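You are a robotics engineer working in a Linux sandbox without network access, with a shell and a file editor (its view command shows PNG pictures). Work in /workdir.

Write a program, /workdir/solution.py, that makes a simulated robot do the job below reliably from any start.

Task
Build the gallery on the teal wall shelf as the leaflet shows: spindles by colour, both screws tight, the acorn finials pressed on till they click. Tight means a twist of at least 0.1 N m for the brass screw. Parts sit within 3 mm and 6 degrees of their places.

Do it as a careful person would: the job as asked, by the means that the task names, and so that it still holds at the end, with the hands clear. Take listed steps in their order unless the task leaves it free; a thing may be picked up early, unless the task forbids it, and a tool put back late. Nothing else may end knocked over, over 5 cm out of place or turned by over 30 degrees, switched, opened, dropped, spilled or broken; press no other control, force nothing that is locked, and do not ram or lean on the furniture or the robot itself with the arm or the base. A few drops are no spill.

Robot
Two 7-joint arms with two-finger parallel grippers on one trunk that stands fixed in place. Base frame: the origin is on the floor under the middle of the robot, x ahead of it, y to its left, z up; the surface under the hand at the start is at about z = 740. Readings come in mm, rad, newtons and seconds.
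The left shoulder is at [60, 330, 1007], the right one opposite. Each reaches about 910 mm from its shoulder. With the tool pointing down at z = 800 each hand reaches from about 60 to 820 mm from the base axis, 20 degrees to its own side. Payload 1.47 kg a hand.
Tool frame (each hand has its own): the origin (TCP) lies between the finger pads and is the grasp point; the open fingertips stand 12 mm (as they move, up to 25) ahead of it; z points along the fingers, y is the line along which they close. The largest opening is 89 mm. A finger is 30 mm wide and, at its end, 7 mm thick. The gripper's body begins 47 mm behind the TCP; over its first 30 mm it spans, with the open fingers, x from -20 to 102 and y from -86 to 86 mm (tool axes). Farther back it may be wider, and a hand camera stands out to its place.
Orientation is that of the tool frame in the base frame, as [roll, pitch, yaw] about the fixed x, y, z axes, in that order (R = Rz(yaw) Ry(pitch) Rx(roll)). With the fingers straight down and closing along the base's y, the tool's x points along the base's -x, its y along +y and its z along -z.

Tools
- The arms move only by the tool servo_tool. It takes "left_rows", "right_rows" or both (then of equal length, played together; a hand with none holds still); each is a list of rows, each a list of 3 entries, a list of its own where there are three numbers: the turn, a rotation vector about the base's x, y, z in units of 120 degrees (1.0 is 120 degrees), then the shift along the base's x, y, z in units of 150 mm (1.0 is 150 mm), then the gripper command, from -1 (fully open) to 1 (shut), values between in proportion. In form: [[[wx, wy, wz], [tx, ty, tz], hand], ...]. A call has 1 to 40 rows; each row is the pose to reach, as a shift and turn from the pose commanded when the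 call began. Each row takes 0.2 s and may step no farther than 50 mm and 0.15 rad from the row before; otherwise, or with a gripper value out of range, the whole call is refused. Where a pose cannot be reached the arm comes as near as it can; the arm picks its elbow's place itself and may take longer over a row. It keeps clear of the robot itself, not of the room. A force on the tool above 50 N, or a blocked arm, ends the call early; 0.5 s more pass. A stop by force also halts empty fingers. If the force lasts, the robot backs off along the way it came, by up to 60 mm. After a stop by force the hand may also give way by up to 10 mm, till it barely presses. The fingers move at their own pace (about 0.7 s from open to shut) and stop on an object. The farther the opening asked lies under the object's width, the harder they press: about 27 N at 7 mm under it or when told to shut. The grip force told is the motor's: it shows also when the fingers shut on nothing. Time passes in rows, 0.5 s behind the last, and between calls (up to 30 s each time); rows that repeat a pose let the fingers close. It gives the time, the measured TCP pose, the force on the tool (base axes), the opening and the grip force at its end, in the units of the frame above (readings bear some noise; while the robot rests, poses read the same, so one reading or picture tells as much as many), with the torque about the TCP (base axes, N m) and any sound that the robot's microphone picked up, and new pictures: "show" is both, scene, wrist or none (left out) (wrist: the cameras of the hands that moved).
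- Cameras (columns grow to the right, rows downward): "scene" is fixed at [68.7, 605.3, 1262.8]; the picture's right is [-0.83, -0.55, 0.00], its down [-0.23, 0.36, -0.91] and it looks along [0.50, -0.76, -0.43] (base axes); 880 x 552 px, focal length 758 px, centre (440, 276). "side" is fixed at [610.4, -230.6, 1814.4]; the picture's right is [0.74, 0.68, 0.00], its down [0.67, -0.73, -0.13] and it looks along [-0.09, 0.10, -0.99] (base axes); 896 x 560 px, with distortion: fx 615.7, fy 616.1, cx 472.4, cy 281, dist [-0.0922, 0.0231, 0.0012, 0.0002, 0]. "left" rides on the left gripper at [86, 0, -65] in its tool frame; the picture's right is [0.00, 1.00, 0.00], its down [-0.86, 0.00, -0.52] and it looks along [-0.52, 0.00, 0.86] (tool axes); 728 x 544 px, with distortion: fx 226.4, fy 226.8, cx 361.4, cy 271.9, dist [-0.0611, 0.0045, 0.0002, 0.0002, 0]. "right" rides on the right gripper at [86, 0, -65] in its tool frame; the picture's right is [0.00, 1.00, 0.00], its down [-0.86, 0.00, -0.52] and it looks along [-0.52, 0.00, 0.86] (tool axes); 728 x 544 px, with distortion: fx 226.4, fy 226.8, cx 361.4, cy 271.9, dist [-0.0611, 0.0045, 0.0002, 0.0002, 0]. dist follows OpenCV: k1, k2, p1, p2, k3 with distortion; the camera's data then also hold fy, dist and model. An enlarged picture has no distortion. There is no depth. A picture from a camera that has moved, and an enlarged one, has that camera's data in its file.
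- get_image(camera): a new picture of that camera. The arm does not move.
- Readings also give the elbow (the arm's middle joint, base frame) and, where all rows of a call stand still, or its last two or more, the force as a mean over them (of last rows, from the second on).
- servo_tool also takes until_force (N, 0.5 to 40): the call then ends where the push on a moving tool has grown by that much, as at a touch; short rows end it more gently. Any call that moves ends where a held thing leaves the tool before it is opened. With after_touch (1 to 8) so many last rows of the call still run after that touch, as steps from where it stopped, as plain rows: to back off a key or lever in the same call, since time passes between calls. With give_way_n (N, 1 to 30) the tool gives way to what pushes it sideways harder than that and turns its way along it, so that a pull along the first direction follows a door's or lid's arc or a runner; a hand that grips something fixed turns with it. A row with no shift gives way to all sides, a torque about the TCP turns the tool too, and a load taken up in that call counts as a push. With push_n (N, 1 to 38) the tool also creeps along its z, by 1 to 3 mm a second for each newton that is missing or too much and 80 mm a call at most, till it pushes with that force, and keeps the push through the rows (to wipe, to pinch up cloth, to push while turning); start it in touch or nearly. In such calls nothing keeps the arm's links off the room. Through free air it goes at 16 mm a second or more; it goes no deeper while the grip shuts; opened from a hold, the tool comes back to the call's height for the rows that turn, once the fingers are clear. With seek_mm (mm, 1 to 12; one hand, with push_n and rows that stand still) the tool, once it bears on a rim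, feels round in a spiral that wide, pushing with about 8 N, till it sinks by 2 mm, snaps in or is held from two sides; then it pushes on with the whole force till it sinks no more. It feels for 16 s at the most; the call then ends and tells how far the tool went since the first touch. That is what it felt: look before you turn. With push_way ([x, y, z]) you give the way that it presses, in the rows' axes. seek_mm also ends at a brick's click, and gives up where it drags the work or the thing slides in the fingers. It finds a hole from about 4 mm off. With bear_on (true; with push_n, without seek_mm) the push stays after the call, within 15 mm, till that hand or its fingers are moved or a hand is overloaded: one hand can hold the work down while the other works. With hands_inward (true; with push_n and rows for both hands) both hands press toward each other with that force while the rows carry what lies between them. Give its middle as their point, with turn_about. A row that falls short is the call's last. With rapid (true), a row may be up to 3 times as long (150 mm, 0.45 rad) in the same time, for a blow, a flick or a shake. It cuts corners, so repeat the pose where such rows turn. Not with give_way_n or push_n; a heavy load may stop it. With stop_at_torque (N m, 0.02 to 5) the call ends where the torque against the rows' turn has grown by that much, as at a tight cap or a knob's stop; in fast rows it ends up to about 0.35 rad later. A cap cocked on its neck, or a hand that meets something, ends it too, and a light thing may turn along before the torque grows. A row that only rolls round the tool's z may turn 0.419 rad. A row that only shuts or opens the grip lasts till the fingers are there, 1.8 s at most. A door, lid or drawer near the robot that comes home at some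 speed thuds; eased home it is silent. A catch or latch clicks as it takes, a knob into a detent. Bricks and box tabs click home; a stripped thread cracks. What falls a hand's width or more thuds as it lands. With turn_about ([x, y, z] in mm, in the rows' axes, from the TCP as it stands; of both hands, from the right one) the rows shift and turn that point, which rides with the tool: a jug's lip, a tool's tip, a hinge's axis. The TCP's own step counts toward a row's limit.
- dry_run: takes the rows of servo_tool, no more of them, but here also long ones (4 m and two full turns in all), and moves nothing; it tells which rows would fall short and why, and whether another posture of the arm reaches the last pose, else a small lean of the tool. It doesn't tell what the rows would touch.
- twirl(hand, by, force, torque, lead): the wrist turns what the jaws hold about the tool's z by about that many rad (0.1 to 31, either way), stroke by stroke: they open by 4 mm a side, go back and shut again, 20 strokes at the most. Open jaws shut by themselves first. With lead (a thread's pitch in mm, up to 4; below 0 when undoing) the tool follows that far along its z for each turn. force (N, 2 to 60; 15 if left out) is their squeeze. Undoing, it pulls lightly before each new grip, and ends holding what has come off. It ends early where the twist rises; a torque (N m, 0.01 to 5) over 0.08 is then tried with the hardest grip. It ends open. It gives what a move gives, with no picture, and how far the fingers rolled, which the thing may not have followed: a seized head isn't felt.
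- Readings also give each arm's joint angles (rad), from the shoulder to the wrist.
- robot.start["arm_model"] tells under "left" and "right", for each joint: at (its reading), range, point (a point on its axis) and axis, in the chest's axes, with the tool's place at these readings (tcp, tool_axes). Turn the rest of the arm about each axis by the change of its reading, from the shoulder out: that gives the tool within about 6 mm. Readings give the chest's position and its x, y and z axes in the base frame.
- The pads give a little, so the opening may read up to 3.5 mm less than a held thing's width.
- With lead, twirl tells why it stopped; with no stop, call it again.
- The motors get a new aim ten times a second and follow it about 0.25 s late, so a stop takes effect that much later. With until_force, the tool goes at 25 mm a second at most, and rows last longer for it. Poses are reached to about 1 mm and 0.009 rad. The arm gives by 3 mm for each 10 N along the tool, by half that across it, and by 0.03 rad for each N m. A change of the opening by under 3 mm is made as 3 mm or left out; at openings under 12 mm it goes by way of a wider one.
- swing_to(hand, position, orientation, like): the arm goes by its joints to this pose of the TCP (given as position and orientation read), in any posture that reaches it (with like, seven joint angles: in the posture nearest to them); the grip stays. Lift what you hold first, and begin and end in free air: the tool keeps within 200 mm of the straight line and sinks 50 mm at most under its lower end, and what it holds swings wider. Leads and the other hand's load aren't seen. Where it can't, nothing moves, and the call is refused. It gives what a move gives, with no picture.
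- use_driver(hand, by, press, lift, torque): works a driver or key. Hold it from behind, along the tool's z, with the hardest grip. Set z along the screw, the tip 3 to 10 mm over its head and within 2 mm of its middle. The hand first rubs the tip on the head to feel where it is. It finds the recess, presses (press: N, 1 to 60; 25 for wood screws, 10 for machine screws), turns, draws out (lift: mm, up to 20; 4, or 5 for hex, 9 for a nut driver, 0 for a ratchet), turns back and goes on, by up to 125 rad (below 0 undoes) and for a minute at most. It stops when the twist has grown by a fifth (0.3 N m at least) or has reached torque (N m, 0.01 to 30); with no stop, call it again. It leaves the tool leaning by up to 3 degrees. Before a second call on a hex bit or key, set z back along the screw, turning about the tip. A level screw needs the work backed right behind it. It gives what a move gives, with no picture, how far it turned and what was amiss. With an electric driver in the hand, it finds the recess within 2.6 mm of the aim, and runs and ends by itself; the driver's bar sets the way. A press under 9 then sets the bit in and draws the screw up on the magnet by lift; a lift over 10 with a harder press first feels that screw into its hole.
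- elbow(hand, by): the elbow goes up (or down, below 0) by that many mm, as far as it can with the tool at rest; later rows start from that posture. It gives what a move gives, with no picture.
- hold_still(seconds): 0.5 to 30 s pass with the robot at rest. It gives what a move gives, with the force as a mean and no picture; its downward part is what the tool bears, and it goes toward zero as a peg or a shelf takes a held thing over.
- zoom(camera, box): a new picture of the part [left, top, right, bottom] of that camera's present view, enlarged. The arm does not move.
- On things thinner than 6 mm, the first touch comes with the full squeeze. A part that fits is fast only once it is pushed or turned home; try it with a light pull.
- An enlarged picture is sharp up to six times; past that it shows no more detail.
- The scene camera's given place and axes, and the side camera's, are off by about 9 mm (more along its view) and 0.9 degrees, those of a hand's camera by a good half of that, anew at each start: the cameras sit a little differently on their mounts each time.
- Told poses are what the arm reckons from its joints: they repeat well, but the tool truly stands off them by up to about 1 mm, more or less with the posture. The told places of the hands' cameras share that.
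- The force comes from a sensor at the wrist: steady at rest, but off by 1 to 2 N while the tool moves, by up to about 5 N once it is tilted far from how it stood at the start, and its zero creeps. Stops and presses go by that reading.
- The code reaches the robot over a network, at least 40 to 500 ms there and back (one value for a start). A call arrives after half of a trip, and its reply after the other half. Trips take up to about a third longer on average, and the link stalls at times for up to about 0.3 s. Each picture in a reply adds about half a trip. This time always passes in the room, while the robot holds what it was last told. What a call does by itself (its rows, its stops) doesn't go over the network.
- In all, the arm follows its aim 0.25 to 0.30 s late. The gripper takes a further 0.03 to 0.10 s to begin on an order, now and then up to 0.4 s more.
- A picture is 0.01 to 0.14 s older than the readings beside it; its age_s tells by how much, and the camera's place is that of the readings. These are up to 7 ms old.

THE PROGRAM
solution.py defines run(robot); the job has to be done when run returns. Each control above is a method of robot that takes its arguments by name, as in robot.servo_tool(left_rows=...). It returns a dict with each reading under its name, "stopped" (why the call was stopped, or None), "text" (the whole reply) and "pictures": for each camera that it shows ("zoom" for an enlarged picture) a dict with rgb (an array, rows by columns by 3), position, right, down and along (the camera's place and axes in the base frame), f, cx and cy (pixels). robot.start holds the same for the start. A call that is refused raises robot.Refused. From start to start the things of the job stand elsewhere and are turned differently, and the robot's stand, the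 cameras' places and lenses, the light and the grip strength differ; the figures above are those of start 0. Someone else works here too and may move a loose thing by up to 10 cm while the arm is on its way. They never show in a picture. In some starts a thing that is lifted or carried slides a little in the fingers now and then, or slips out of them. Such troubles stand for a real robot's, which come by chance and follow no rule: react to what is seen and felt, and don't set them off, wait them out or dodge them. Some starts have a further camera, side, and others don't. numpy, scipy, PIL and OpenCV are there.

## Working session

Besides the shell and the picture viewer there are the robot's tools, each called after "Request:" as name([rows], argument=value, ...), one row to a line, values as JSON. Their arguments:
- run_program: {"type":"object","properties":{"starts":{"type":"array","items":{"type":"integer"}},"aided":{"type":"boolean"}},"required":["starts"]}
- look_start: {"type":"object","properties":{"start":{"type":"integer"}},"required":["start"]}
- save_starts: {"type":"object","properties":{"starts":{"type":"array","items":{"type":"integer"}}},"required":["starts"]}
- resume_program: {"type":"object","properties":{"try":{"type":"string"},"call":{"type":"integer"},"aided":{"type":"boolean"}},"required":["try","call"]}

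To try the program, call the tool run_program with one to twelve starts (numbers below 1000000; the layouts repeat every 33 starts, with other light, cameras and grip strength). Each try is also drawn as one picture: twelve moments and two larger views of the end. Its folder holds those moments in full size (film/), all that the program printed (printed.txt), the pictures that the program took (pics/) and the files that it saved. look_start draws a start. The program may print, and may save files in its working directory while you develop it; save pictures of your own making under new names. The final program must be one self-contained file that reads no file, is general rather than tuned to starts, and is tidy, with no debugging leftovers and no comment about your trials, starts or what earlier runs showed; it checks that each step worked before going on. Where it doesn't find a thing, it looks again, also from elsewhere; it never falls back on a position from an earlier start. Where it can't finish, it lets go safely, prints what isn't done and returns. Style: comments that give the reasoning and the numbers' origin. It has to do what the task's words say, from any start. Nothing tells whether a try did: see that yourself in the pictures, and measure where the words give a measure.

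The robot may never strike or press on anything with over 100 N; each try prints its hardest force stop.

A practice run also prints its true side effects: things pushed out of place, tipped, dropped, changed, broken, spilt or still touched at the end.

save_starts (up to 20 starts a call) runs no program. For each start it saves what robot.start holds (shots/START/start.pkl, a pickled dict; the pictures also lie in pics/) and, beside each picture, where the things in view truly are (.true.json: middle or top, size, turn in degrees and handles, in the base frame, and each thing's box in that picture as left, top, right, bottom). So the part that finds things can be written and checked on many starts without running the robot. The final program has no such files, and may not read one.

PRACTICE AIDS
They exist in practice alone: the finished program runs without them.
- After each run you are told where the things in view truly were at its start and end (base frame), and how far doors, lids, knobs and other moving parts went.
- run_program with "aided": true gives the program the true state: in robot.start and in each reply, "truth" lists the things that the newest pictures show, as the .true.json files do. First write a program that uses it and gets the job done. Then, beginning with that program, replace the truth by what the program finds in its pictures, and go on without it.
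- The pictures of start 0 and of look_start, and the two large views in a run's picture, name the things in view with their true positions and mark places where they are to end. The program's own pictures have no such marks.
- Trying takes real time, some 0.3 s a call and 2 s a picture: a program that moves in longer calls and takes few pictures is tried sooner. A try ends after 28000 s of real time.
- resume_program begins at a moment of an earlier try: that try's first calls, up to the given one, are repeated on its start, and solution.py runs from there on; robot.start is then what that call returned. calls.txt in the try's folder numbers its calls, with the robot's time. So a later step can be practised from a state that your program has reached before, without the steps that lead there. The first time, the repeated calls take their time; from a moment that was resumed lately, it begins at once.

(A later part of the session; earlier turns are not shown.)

View /workdir/pics/m.png

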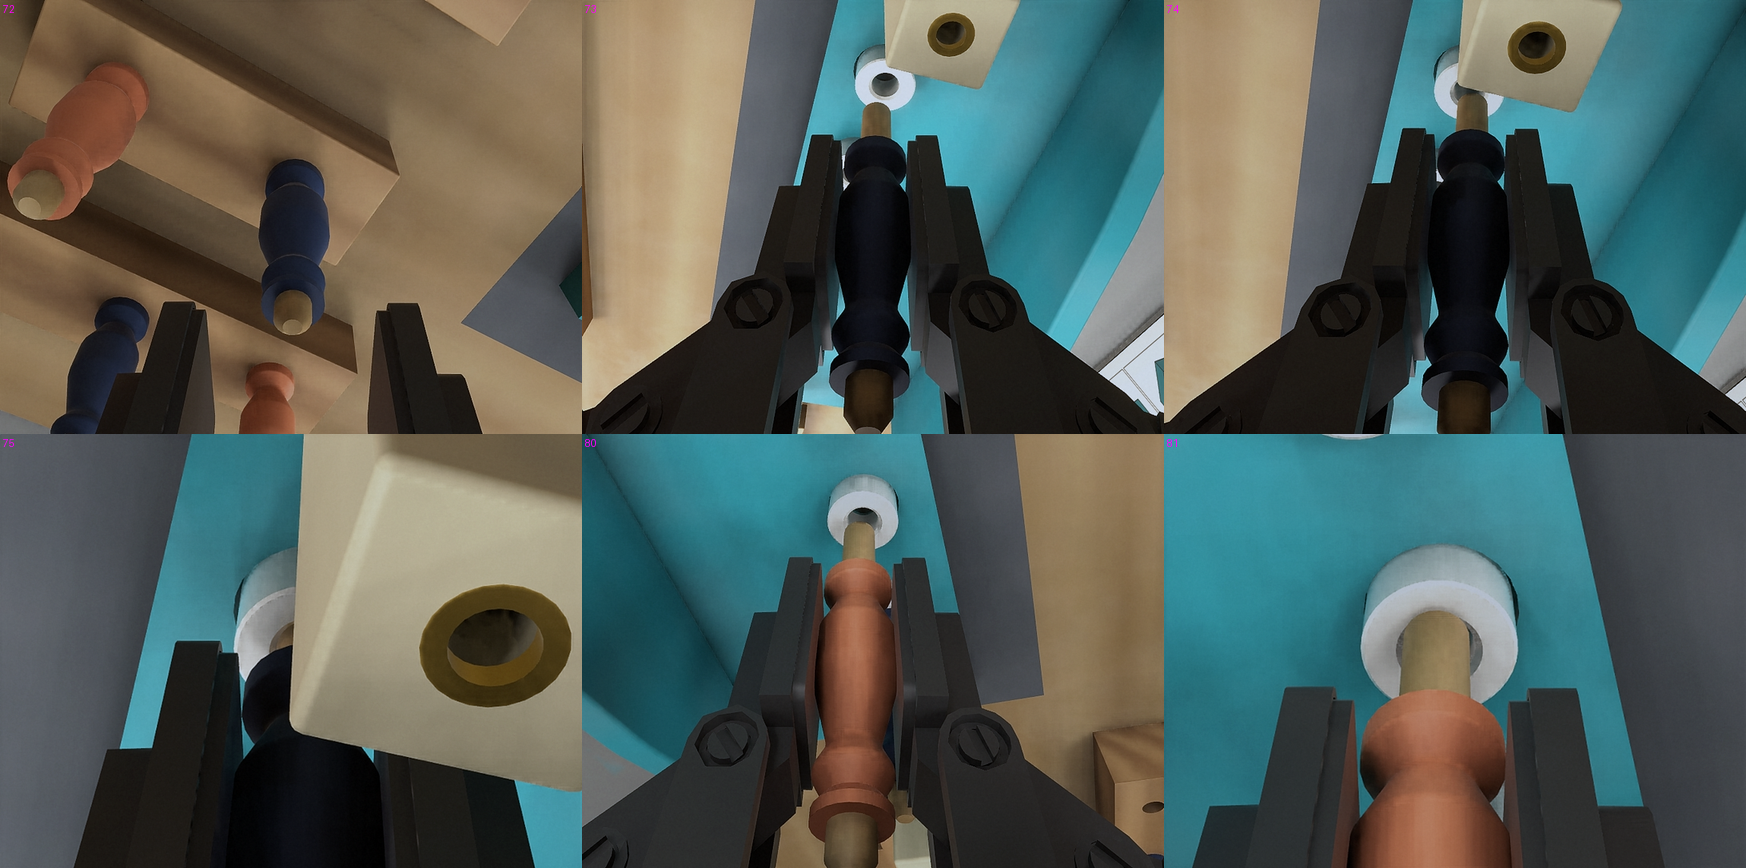

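```bash
cd /workdir; wc -l src/*.py dev/*.py; cat src/a_head.py src/b_shapes.py
```

```text
    88 src/a_head.py
   250 src/b_shapes.py
   277 src/c_vision.py
   339 src/d_arm.py
   131 src/e_calib.py
   242 src/f_world.py
   225 src/g_plan.py
   222 src/h_job.py
    45 dev/hooks.py
    36 dev/ld.py
     6 dev/main.py
    20 dev/mkworld.py
    16 dev/survey.py
     7 dev/t1.py
    22 dev/t10.py
    32 dev/t2.py
    32 dev/t3.py
    11 dev/t4.py
    16 dev/t5.py
    15 dev/t6.py
    14 dev/t7.py
     9 dev/t8.py
    12 dev/t9.py
    14 dev/t_cal.py
    27 dev/t_det.py
     6 dev/t_m.py
    18 dev/t_plan.py
    15 dev/t_prof.py
     8 dev/t_why.py
    16 dev/t_why2.py
    23 dev/t_why3.py
  2194 total
"""Builds the gallery on the teal shelf in the order of the leaflet.

Posts, ferrules, spindles (blue, orange, yellow, orange, blue), rail, screws, finials.

Everything is found with the two hand cameras, by laying the edges of a measured model of each
part over the pictures. The shelf is also the target on which both cameras are calibrated. For each
part a planner picks a hand and a grip that fit at both ends of the move; the part is measured again
just before it is gripped, and once more in the hand together with its seat, so that neither a moved
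part nor a slide in the fingers nor the arm's own error ends up in the result.

Lengths are in mm, angles in rad unless they say otherwise, poses are 4 x 4 matrices.
"""
import functools
import itertools

import cv2
import numpy as np
from scipy.optimize import least_squares
from scipy.spatial.transform import Rotation

EX, EY, UP = np.eye(3)
DEG = np.pi / 180


class Trouble(Exception):
    """A step did not work out; whoever asked for it looks again and may try anew."""


def unit(v):
    return v / (np.linalg.norm(v, axis=-1, keepdims=True) + 1e-12)


def rz(a):
    c, s, o = np.cos(a), np.sin(a), np.zeros(np.shape(a))
    return np.stack([c, -s, o, s, c, o, o, o, o + 1], -1).reshape(np.shape(a) + (3, 3))


def ry(a):
    c, s, o = np.cos(a), np.sin(a), np.zeros(np.shape(a))
    return np.stack([c, o, s, o, o + 1, o, -s, o, c], -1).reshape(np.shape(a) + (3, 3))


def turn(vector):
    return Rotation.from_rotvec(vector).as_matrix()


def turn_between(a, b):
    """The rotation vector, in base axes, that takes pose a's orientation to pose b's."""
    return Rotation.from_matrix(b[:3, :3] @ a[:3, :3].T).as_rotvec()


def frame(rotation=np.eye(3), origin=(0, 0, 0)):
    pose = np.eye(4)
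    pose[:3, :3], pose[:3, 3] = rotation, origin
    return pose


def apply(pose, points):
    return np.asarray(points, float) @ pose[:3, :3].T + pose[:3, 3]


def shifted(pose, shift):
    return frame(pose[:3, :3], pose[:3, 3] + shift)


def turned(pose, vector, pivot):
    rotation = turn(vector)
    return frame(rotation, pivot - rotation @ pivot) @ pose


def blend(a, b, share):
    return frame(turn(share * turn_between(a, b)) @ a[:3, :3], a[:3, 3] + share * (b[:3, 3] - a[:3, 3]))


def angle_between(a, b):
    return float(np.arccos(np.clip(unit(a) @ unit(b), -1, 1)))


def azimuth(v):
    return float(np.arctan2(v[1], v[0]))


def tool_axes(yaw, tilt=0.0):
    """Fingers down, the camera side toward `yaw`; a tilt above 0 lifts the camera side."""
    return rz(yaw) @ ry(-tilt) @ np.diag([1.0, -1, -1])


inverse = np.linalg.inv


# ---------------------------------------------------------------------------------------------
# Shapes: coarse solids to keep clear of, and exact edges to lay over pictures
# ---------------------------------------------------------------------------------------------

class Solids:
    """A set of boxes and upright drums, each with a pose and half sizes."""

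    def __init__(self, poses=np.zeros((0, 4, 4)), halves=np.zeros((0, 3)), drums=np.zeros(0, bool)):
        self.poses, self.halves, self.drums = poses, halves, drums

    def __add__(self, other):
        return Solids(np.concatenate([self.poses, other.poses]), np.concatenate([self.halves, other.halves]),
                      np.concatenate([self.drums, other.drums]))

    def moved(self, pose):
        return Solids(pose @ self.poses, self.halves, self.drums)

    def grown(self, margin):
        return Solids(self.poses, self.halves + margin, self.drums)

    def local(self, points):
        return (points[None] - self.poses[:, None, :3, 3]) @ self.poses[:, :3, :3]

    def distances(self, points):
        """Signed distance of each point (columns) from each solid (rows)."""
        q = np.abs(self.local(points))
        q[self.drums, :, 0] = np.hypot(q[self.drums, :, 0], q[self.drums, :, 1])
        q[self.drums, :, 1] = 0
        q -= self.halves[:, None]
        return np.sqrt((np.maximum(q, 0) ** 2).sum(2)) + np.minimum(q.max(2), 0)

    def distance(self, points):
        return self.distances(points).min(0, initial=1e4)

    def near(self, point, radius):
        keep = self.distances(point[None])[:, 0] < radius
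        return Solids(self.poses[keep], self.halves[keep], self.drums[keep])

    def hide(self, points, eye):
        """Which points cannot be seen from the eye (one, or one for each). Drums count as their boxes."""
        start = self.local(points)
        way = self.local(np.atleast_2d(eye)) - start
        way[np.abs(way) < 1e-9] = 1e-9
        a, b = (-self.halves[:, None] - start) / way, (self.halves[:, None] - start) / way
        enter, leave = np.minimum(a, b).max(2), np.maximum(a, b).min(2)
        return ((enter < leave) & (leave > 0) & (enter < 1)).any(0)

    def skin(self, step):
        """Points all over the boxes' faces, at most `step` apart."""
        points = []
        for pose, half in zip(self.poses, self.halves):
            grid = np.stack(np.meshgrid(*[np.linspace(-h, h, int(np.ceil(2 * h / step)) + 1) for h in half]), -1)
            grid = grid.reshape(-1, 3)
            points.append(apply(pose, grid[(np.abs(grid) > half - 1e-6).any(1)]))
        return np.concatenate(points)


def box(x, y, z):
    low, high = np.array([x, y, z], float).T
    return Solids(frame(origin=(low + high) / 2)[None], np.abs(high - low)[None] / 2, np.array([False]))


def drum(radius, z):
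    return Solids(frame(origin=(0, 0, np.mean(z)))[None], np.array([[radius, radius, (z[1] - z[0]) / 2]]),
                  np.array([True]))


def bar(start, end, half_width, half_thickness):
    """A box between two points of the y-z plane, `half_width` to each side along x."""
    start, end = np.array([0, *start], float), np.array([0, *end], float)
    along = unit(end - start)
    pose = frame(np.stack([EX, np.cross(along, EX), along], 1), (start + end) / 2)
    return Solids(pose[None], np.array([[half_width, half_thickness, np.linalg.norm(end - start) / 2]]),
                  np.array([False]))


def edges(points, tangents, normal_a, normal_b, sharp):
    """Short pieces of edge, one a row: middle, direction times length, both faces' normals, sharp or not."""
    columns = [np.broadcast_to(c, np.shape(points)) for c in (points, tangents, normal_a, normal_b)]
    return np.hstack(columns + [np.full((len(points), 1), float(sharp))])


def line_edges(start, end, normal_a, normal_b, step=1.5):
    start, end = np.array(start, float), np.array(end, float)
    count = max(1, round(np.linalg.norm(end - start) / step))
    points = start + (np.arange(count)[:, None] + 0.5) / count * (end - start)
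    return edges(points, (end - start) / count, normal_a, normal_b, True)


def box_edges(x, y, z, step=1.5):
    bounds, found = np.array([x, y, z], float), []
    for along, i, j in itertools.product(range(3), (0, 1), (0, 1)):
        a, b = (along + 1) % 3, (along + 2) % 3
        start, end = bounds[:, 0].copy(), bounds[:, 1].copy()
        start[a] = end[a] = bounds[a, i]
        start[b] = end[b] = bounds[b, j]
        found.append(line_edges(start, end, np.eye(3)[a] * (2 * i - 1), np.eye(3)[b] * (2 * j - 1), step))
    return np.vstack(found)


def rim_edges(centre, radius, facing=UP, count=24):
    """The rim of a round hole in a face that looks up or down."""
    ring = rz(np.arange(count) * 2 * np.pi / count)
    return edges(centre + ring[:, :, 0] * radius, ring[:, :, 1] * radius * 2 * np.pi / count, facing, facing, True)


def square_rim_edges(centre, half):
    corners = centre + half * np.array([[1, 1, 0], [-1, 1, 0], [-1, -1, 0], [1, -1, 0]])
    return np.vstack([line_edges(corners[i - 1], corners[i], UP, UP) for i in range(4)])


def turned_edges(profile, crease, count=40):
    """Edges of a turned part, from its (radius, height) profile that runs from the foot to the top.

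    A bend of the profile by more than `crease` shows as a line.
    """
    pitch = 2 * np.pi / count
    profile = np.array([(0, profile[0][1]), *profile, (0, profile[-1][1])], float)
    ways = np.diff(profile, axis=0)
    normals = unit(np.stack([ways[:, 1], 0 * ways[:, 1], -ways[:, 0]], 1))
    ring, before, after = (rz((np.arange(count) + k) * pitch) for k in (0, -0.5, 0.5))
    found = []
    for i in range(1, len(profile) - 1):
        radius, height = profile[i]
        found.append(edges(after @ [radius, 0, height], after[:, :, 1] * radius * pitch, after @ normals[i - 1],
                           after @ normals[i], angle_between(normals[i - 1], normals[i]) > crease))
        pieces = max(1, round(np.hypot(*ways[i]) / 1.5)) if i < len(profile) - 2 else 0
        for k in range(pieces):
            radius, height = profile[i] + (k + 0.5) / pieces * ways[i]
            found.append(edges(ring @ [radius, 0, height], ring @ [ways[i, 0], 0, ways[i, 1]] / pieces,
                               before @ normals[i], after @ normals[i], False))
    return np.vstack(found)


class Shape:
    """A thing's geometry in its own frame. A turned part has a profile about its z axis.

    `points` lie on its edges and surface, `core` well inside it, where its colour can be read.
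    """

    def __init__(self, solids, *edge_sets, profile=None, crease=55 * DEG):
        self.solids = solids
        self.profile = None if profile is None else np.array(profile, float)
        self.edges = np.vstack(edge_sets + (() if profile is None else (turned_edges(profile, crease),)))
        self.normals = np.stack([self.edges[:, 6:9], self.edges[:, 9:12]])
        self.levels = (self.normals * self.edges[:, :3]).sum(2)
        self.low, self.high = self.edges[:, :3].min(0), self.edges[:, :3].max(0)
        self.middle = (self.low + self.high) / 2
        self.radius = float(np.linalg.norm(self.high - self.low) / 2)
        self.points = self.edges[np.unique(np.round(self.edges[:, :3] / 3), axis=0, return_index=True)[1], :3]
        if profile is None:
            self.core = Solids(solids.poses[:1], solids.halves[:1] - 3.5, solids.drums[:1]).skin(self.radius / 8)
        else:
            heights = np.linspace(self.low[2] + 2, self.high[2] - 2, 24)
            radii = 0.7 * np.interp(heights, self.profile[:, 1], self.profile[:, 0])
            self.core = rz(2.4 * np.arange(24))[:, :, 0] * radii[:, None] + heights[:, None] * UP

    def blocks(self, points, ways):
        """Whether the shape's body lies along those ways from the points."""
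        if self.profile is None:
            return self.solids.grown(-0.3).hide(points + ways, points + 2 * self.radius * ways)
        ray = points[:, None] + ways[:, None] * (1.5 * (1.3 * self.radius) ** np.linspace(0, 1, 16))[:, None]
        radius = np.interp(ray[..., 2], self.profile[:, 1], self.profile[:, 0], left=0, right=0)
        return (np.hypot(ray[..., 0], ray[..., 1]) < radius - 0.25).any(1)

    def edges_seen_from(self, eye):
        """The rows of `edges` that make the outline or are sharp and in sight; the eye is in the shape's frame."""
        a, b = (self.normals @ eye - self.levels) / np.linalg.norm(eye - self.middle)
        seen = self.edges[(a * b < 0) | ((self.edges[:, 12] > 0) & (np.maximum(a, b) > 0.1))]
        return seen[~self.blocks(seen[:, :3], unit(eye - seen[:, :3]))]

    def stand_out(self, seen, eye):
        """Which of these edges must show: holes' rims, and those that have the background behind them."""
        return (seen[:, 6:9] == seen[:, 9:12]).all(1) | ~self.blocks(seen[:, :3], unit(seen[:, :3] - eye))


# All sizes were measured in calibrated close-ups. A part's origin is the middle of its foot and its
# z axis points up once it is built in. The shelf's origin is the middle hole in its top face, with
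# x toward the backboard and y along the row of holes.
PITCH, POST_Y = 44.0, 135.0
SHELF_HEIGHT, RECESS, TENON, POST_LENGTH, RAIL_HEIGHT = 20.0, 3.0, 15.0, 85.0, 16.0
FERRULE_HEIGHT, SPINDLE_PIN, SHANK, SCREW_LENGTH = 14.0, 25.0, 22.0, 27.0

SHELF = Shape(
    sum((box((76, 87), (-y, y), (0, z)) for y, z in ((160, 37), (135, 45), (110, 52), (80, 59), (45, 65))),
        box((-23, 87), (-160, 160), (-SHELF_HEIGHT, 0))),
    *(rim_edges((0, i * PITCH, 0), 11.53, count=32) for i in range(-2, 3)),
    *(rim_edges((0, i * PITCH, -RECESS), 4.7, count=16) for i in range(-2, 3)),
    *(square_rim_edges((0, y, 0), 6.75) for y in (-POST_Y, POST_Y)),
    *(line_edges((-23, y, 0), (70, y, 0), UP, UP, 3) for y in (-160, 160)),
    line_edges((-23, -160, 0), (-23, 160, 0), UP, UP, 3))
POST = Shape(
    box((-11, 11), (-11, 11), (TENON, POST_LENGTH)) + box((-6.5, 6.5), (-6.5, 6.5), (0, TENON)),
    box_edges((-10.85, 10.85), (-10.85, 10.85), (TENON + 0.15, POST_LENGTH - 0.15)),
    box_edges((-6.4, 6.4), (-6.4, 6.4), (0.1, TENON + 2)), rim_edges((0, 0, POST_LENGTH), 3.2, count=16))
FERRULE = Shape(
    drum(11, (0, FERRULE_HEIGHT)), rim_edges((0, 0, FERRULE_HEIGHT - 1), 5), rim_edges((0, 0, 1), 5, -UP),
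    profile=[(10.5, 0), (11, 0.5), (11, FERRULE_HEIGHT - 0.5), (10.5, FERRULE_HEIGHT)], crease=40 * DEG)
SPINDLE = Shape(
    drum(4.5, (0, 91)) + drum(9, (SPINDLE_PIN, 62)) + drum(7, (62, 85)),
    profile=[(3.5, 0), (4.45, 1), (4.45, 25), (8.5, 25.01), (8.5, 29), (5.5, 33), (9, 44), (9, 50), (8.4, 56),
             (5, 71), (7, 75.5), (5, 79.5), (7, 82.5), (7, 84.5), (4, 84.51), (4, 88), (2, 91)])
RAIL = Shape(
    box((-12, 12), (-152, 152), (0, RAIL_HEIGHT)), box_edges((-12, 12), (-152, 152), (0, RAIL_HEIGHT), 2.5),
    *(rim_edges((0, y, RAIL_HEIGHT), 3.3, count=20) for y in (-POST_Y, POST_Y)))
SCREW = Shape(
    drum(3, (0, SHANK)) + drum(5.7, (SHANK, SCREW_LENGTH)),
    profile=[(2.1, 0), (2.9, 1.2), (2.9, SHANK), (5.5, SHANK + 0.01), (5.5, 25.3), (4.2, SCREW_LENGTH)])
FINIAL = Shape(
    drum(11, (0, 9)) + drum(9.8, (9, 25)) + drum(5, (25, 29)), rim_edges((0, 0, 0), 6.6, -UP),
    profile=[(10.6, 0), (10.6, 8.7), (6.7, 11), (9.1, 15), (9.6, 17), (9.1, 19), (6.5, 24.8), (4.2, 27.2), (0.8, 29)])

DRIVER = Shape(
    drum(3, (0, 97)) + drum(16.5, (97, 201)),
    profile=[(1, 0), (2.7, 3), (2.7, 97), (10, 98), (12.7, 104), (12, 120), (16, 145), (16, 193), (8, 201)])
LEAFLET = Shape(  # an A3 card that leans back by 30 degrees; here it stands upright, its face toward -x
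    box((0, 8), (-240, 240), (0, 297)), box_edges((0, 0.1), (-210, 210), (0, 297), 6))

# The board with the blocks that are fixed on it: two spindle racks, the post rack and the screw block.
BOARD_THICKNESS = 9.0
BOARD_BOXES = [((-165, 165), (-400, 400), (0, 9)), ((-87.7, -51.7), (215, 375), (9, 35)),
               ((-17.7, 18.3), (245, 350), (9, 35)), ((60.3, 100.3), (240, 350), (9, 24)),
               ((22.3, 48.3), (-290, -205), (9, 24))]
BOARD = Shape(sum((box(*bounds) for bounds in BOARD_BOXES), Solids()), *(box_edges(*bounds, 6) for bounds in BOARD_BOXES))


def finger_tip(opening):
    """How far the fingertips stand ahead of the TCP: they swing on 55 mm links (checked by touch)."""
    return np.sqrt(55.0 ** 2 - (opening / 2 - 8.5) ** 2) - 30.0


FINGER_HALF_WIDTH, FINGER_CORNER, PAD_LENGTH = 16.0, 3.0, 40.0
HAND_BODY = (box((-21, 24), (-50, 50), (-75, -46)) + box((-32, 34), (-52, 52), (-140, -75))
             + box((-53, -32), (-20, 20), (-124, -84)) + box((-42, 42), (-42, 42), (-215, -140))
             + box((-14, 14), (-14, 14), (-14, 14)).moved(frame(ry(-31 * DEG), (94, 0, -79)))
             + box((-30, 30), (-6, 6), (-6, 6)).moved(frame(ry(-33 * DEG), (60, 0, -108))))


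def finger_solids(opening):
    """Both fingers in the tool frame: their plates, and what carries the plates."""
    tip, half = finger_tip(opening), opening / 2
    corner = (np.interp(opening, (10, 40, 89), (53, 66, 82)), np.interp(opening, (10, 40, 89), (-44, -51, -69)))
    plate = box((-FINGER_HALF_WIDTH, FINGER_HALF_WIDTH), (half, half + 7), (tip - 41, tip))
    links = (box((-8.5, 8.5), (half + 7, half + 13.5), (tip - 42, tip - 8.5))
             + box((-14, 14), (half + 2, half + 18), (tip - 70, tip - 41))
             + bar((half + 11, tip - 47), corner, 7.5, 7) + bar(corner, (42, -80), 7.5, 7))
    flip = frame(rz(np.pi))
    return plate + plate.moved(flip), links + links.moved(flip)
```

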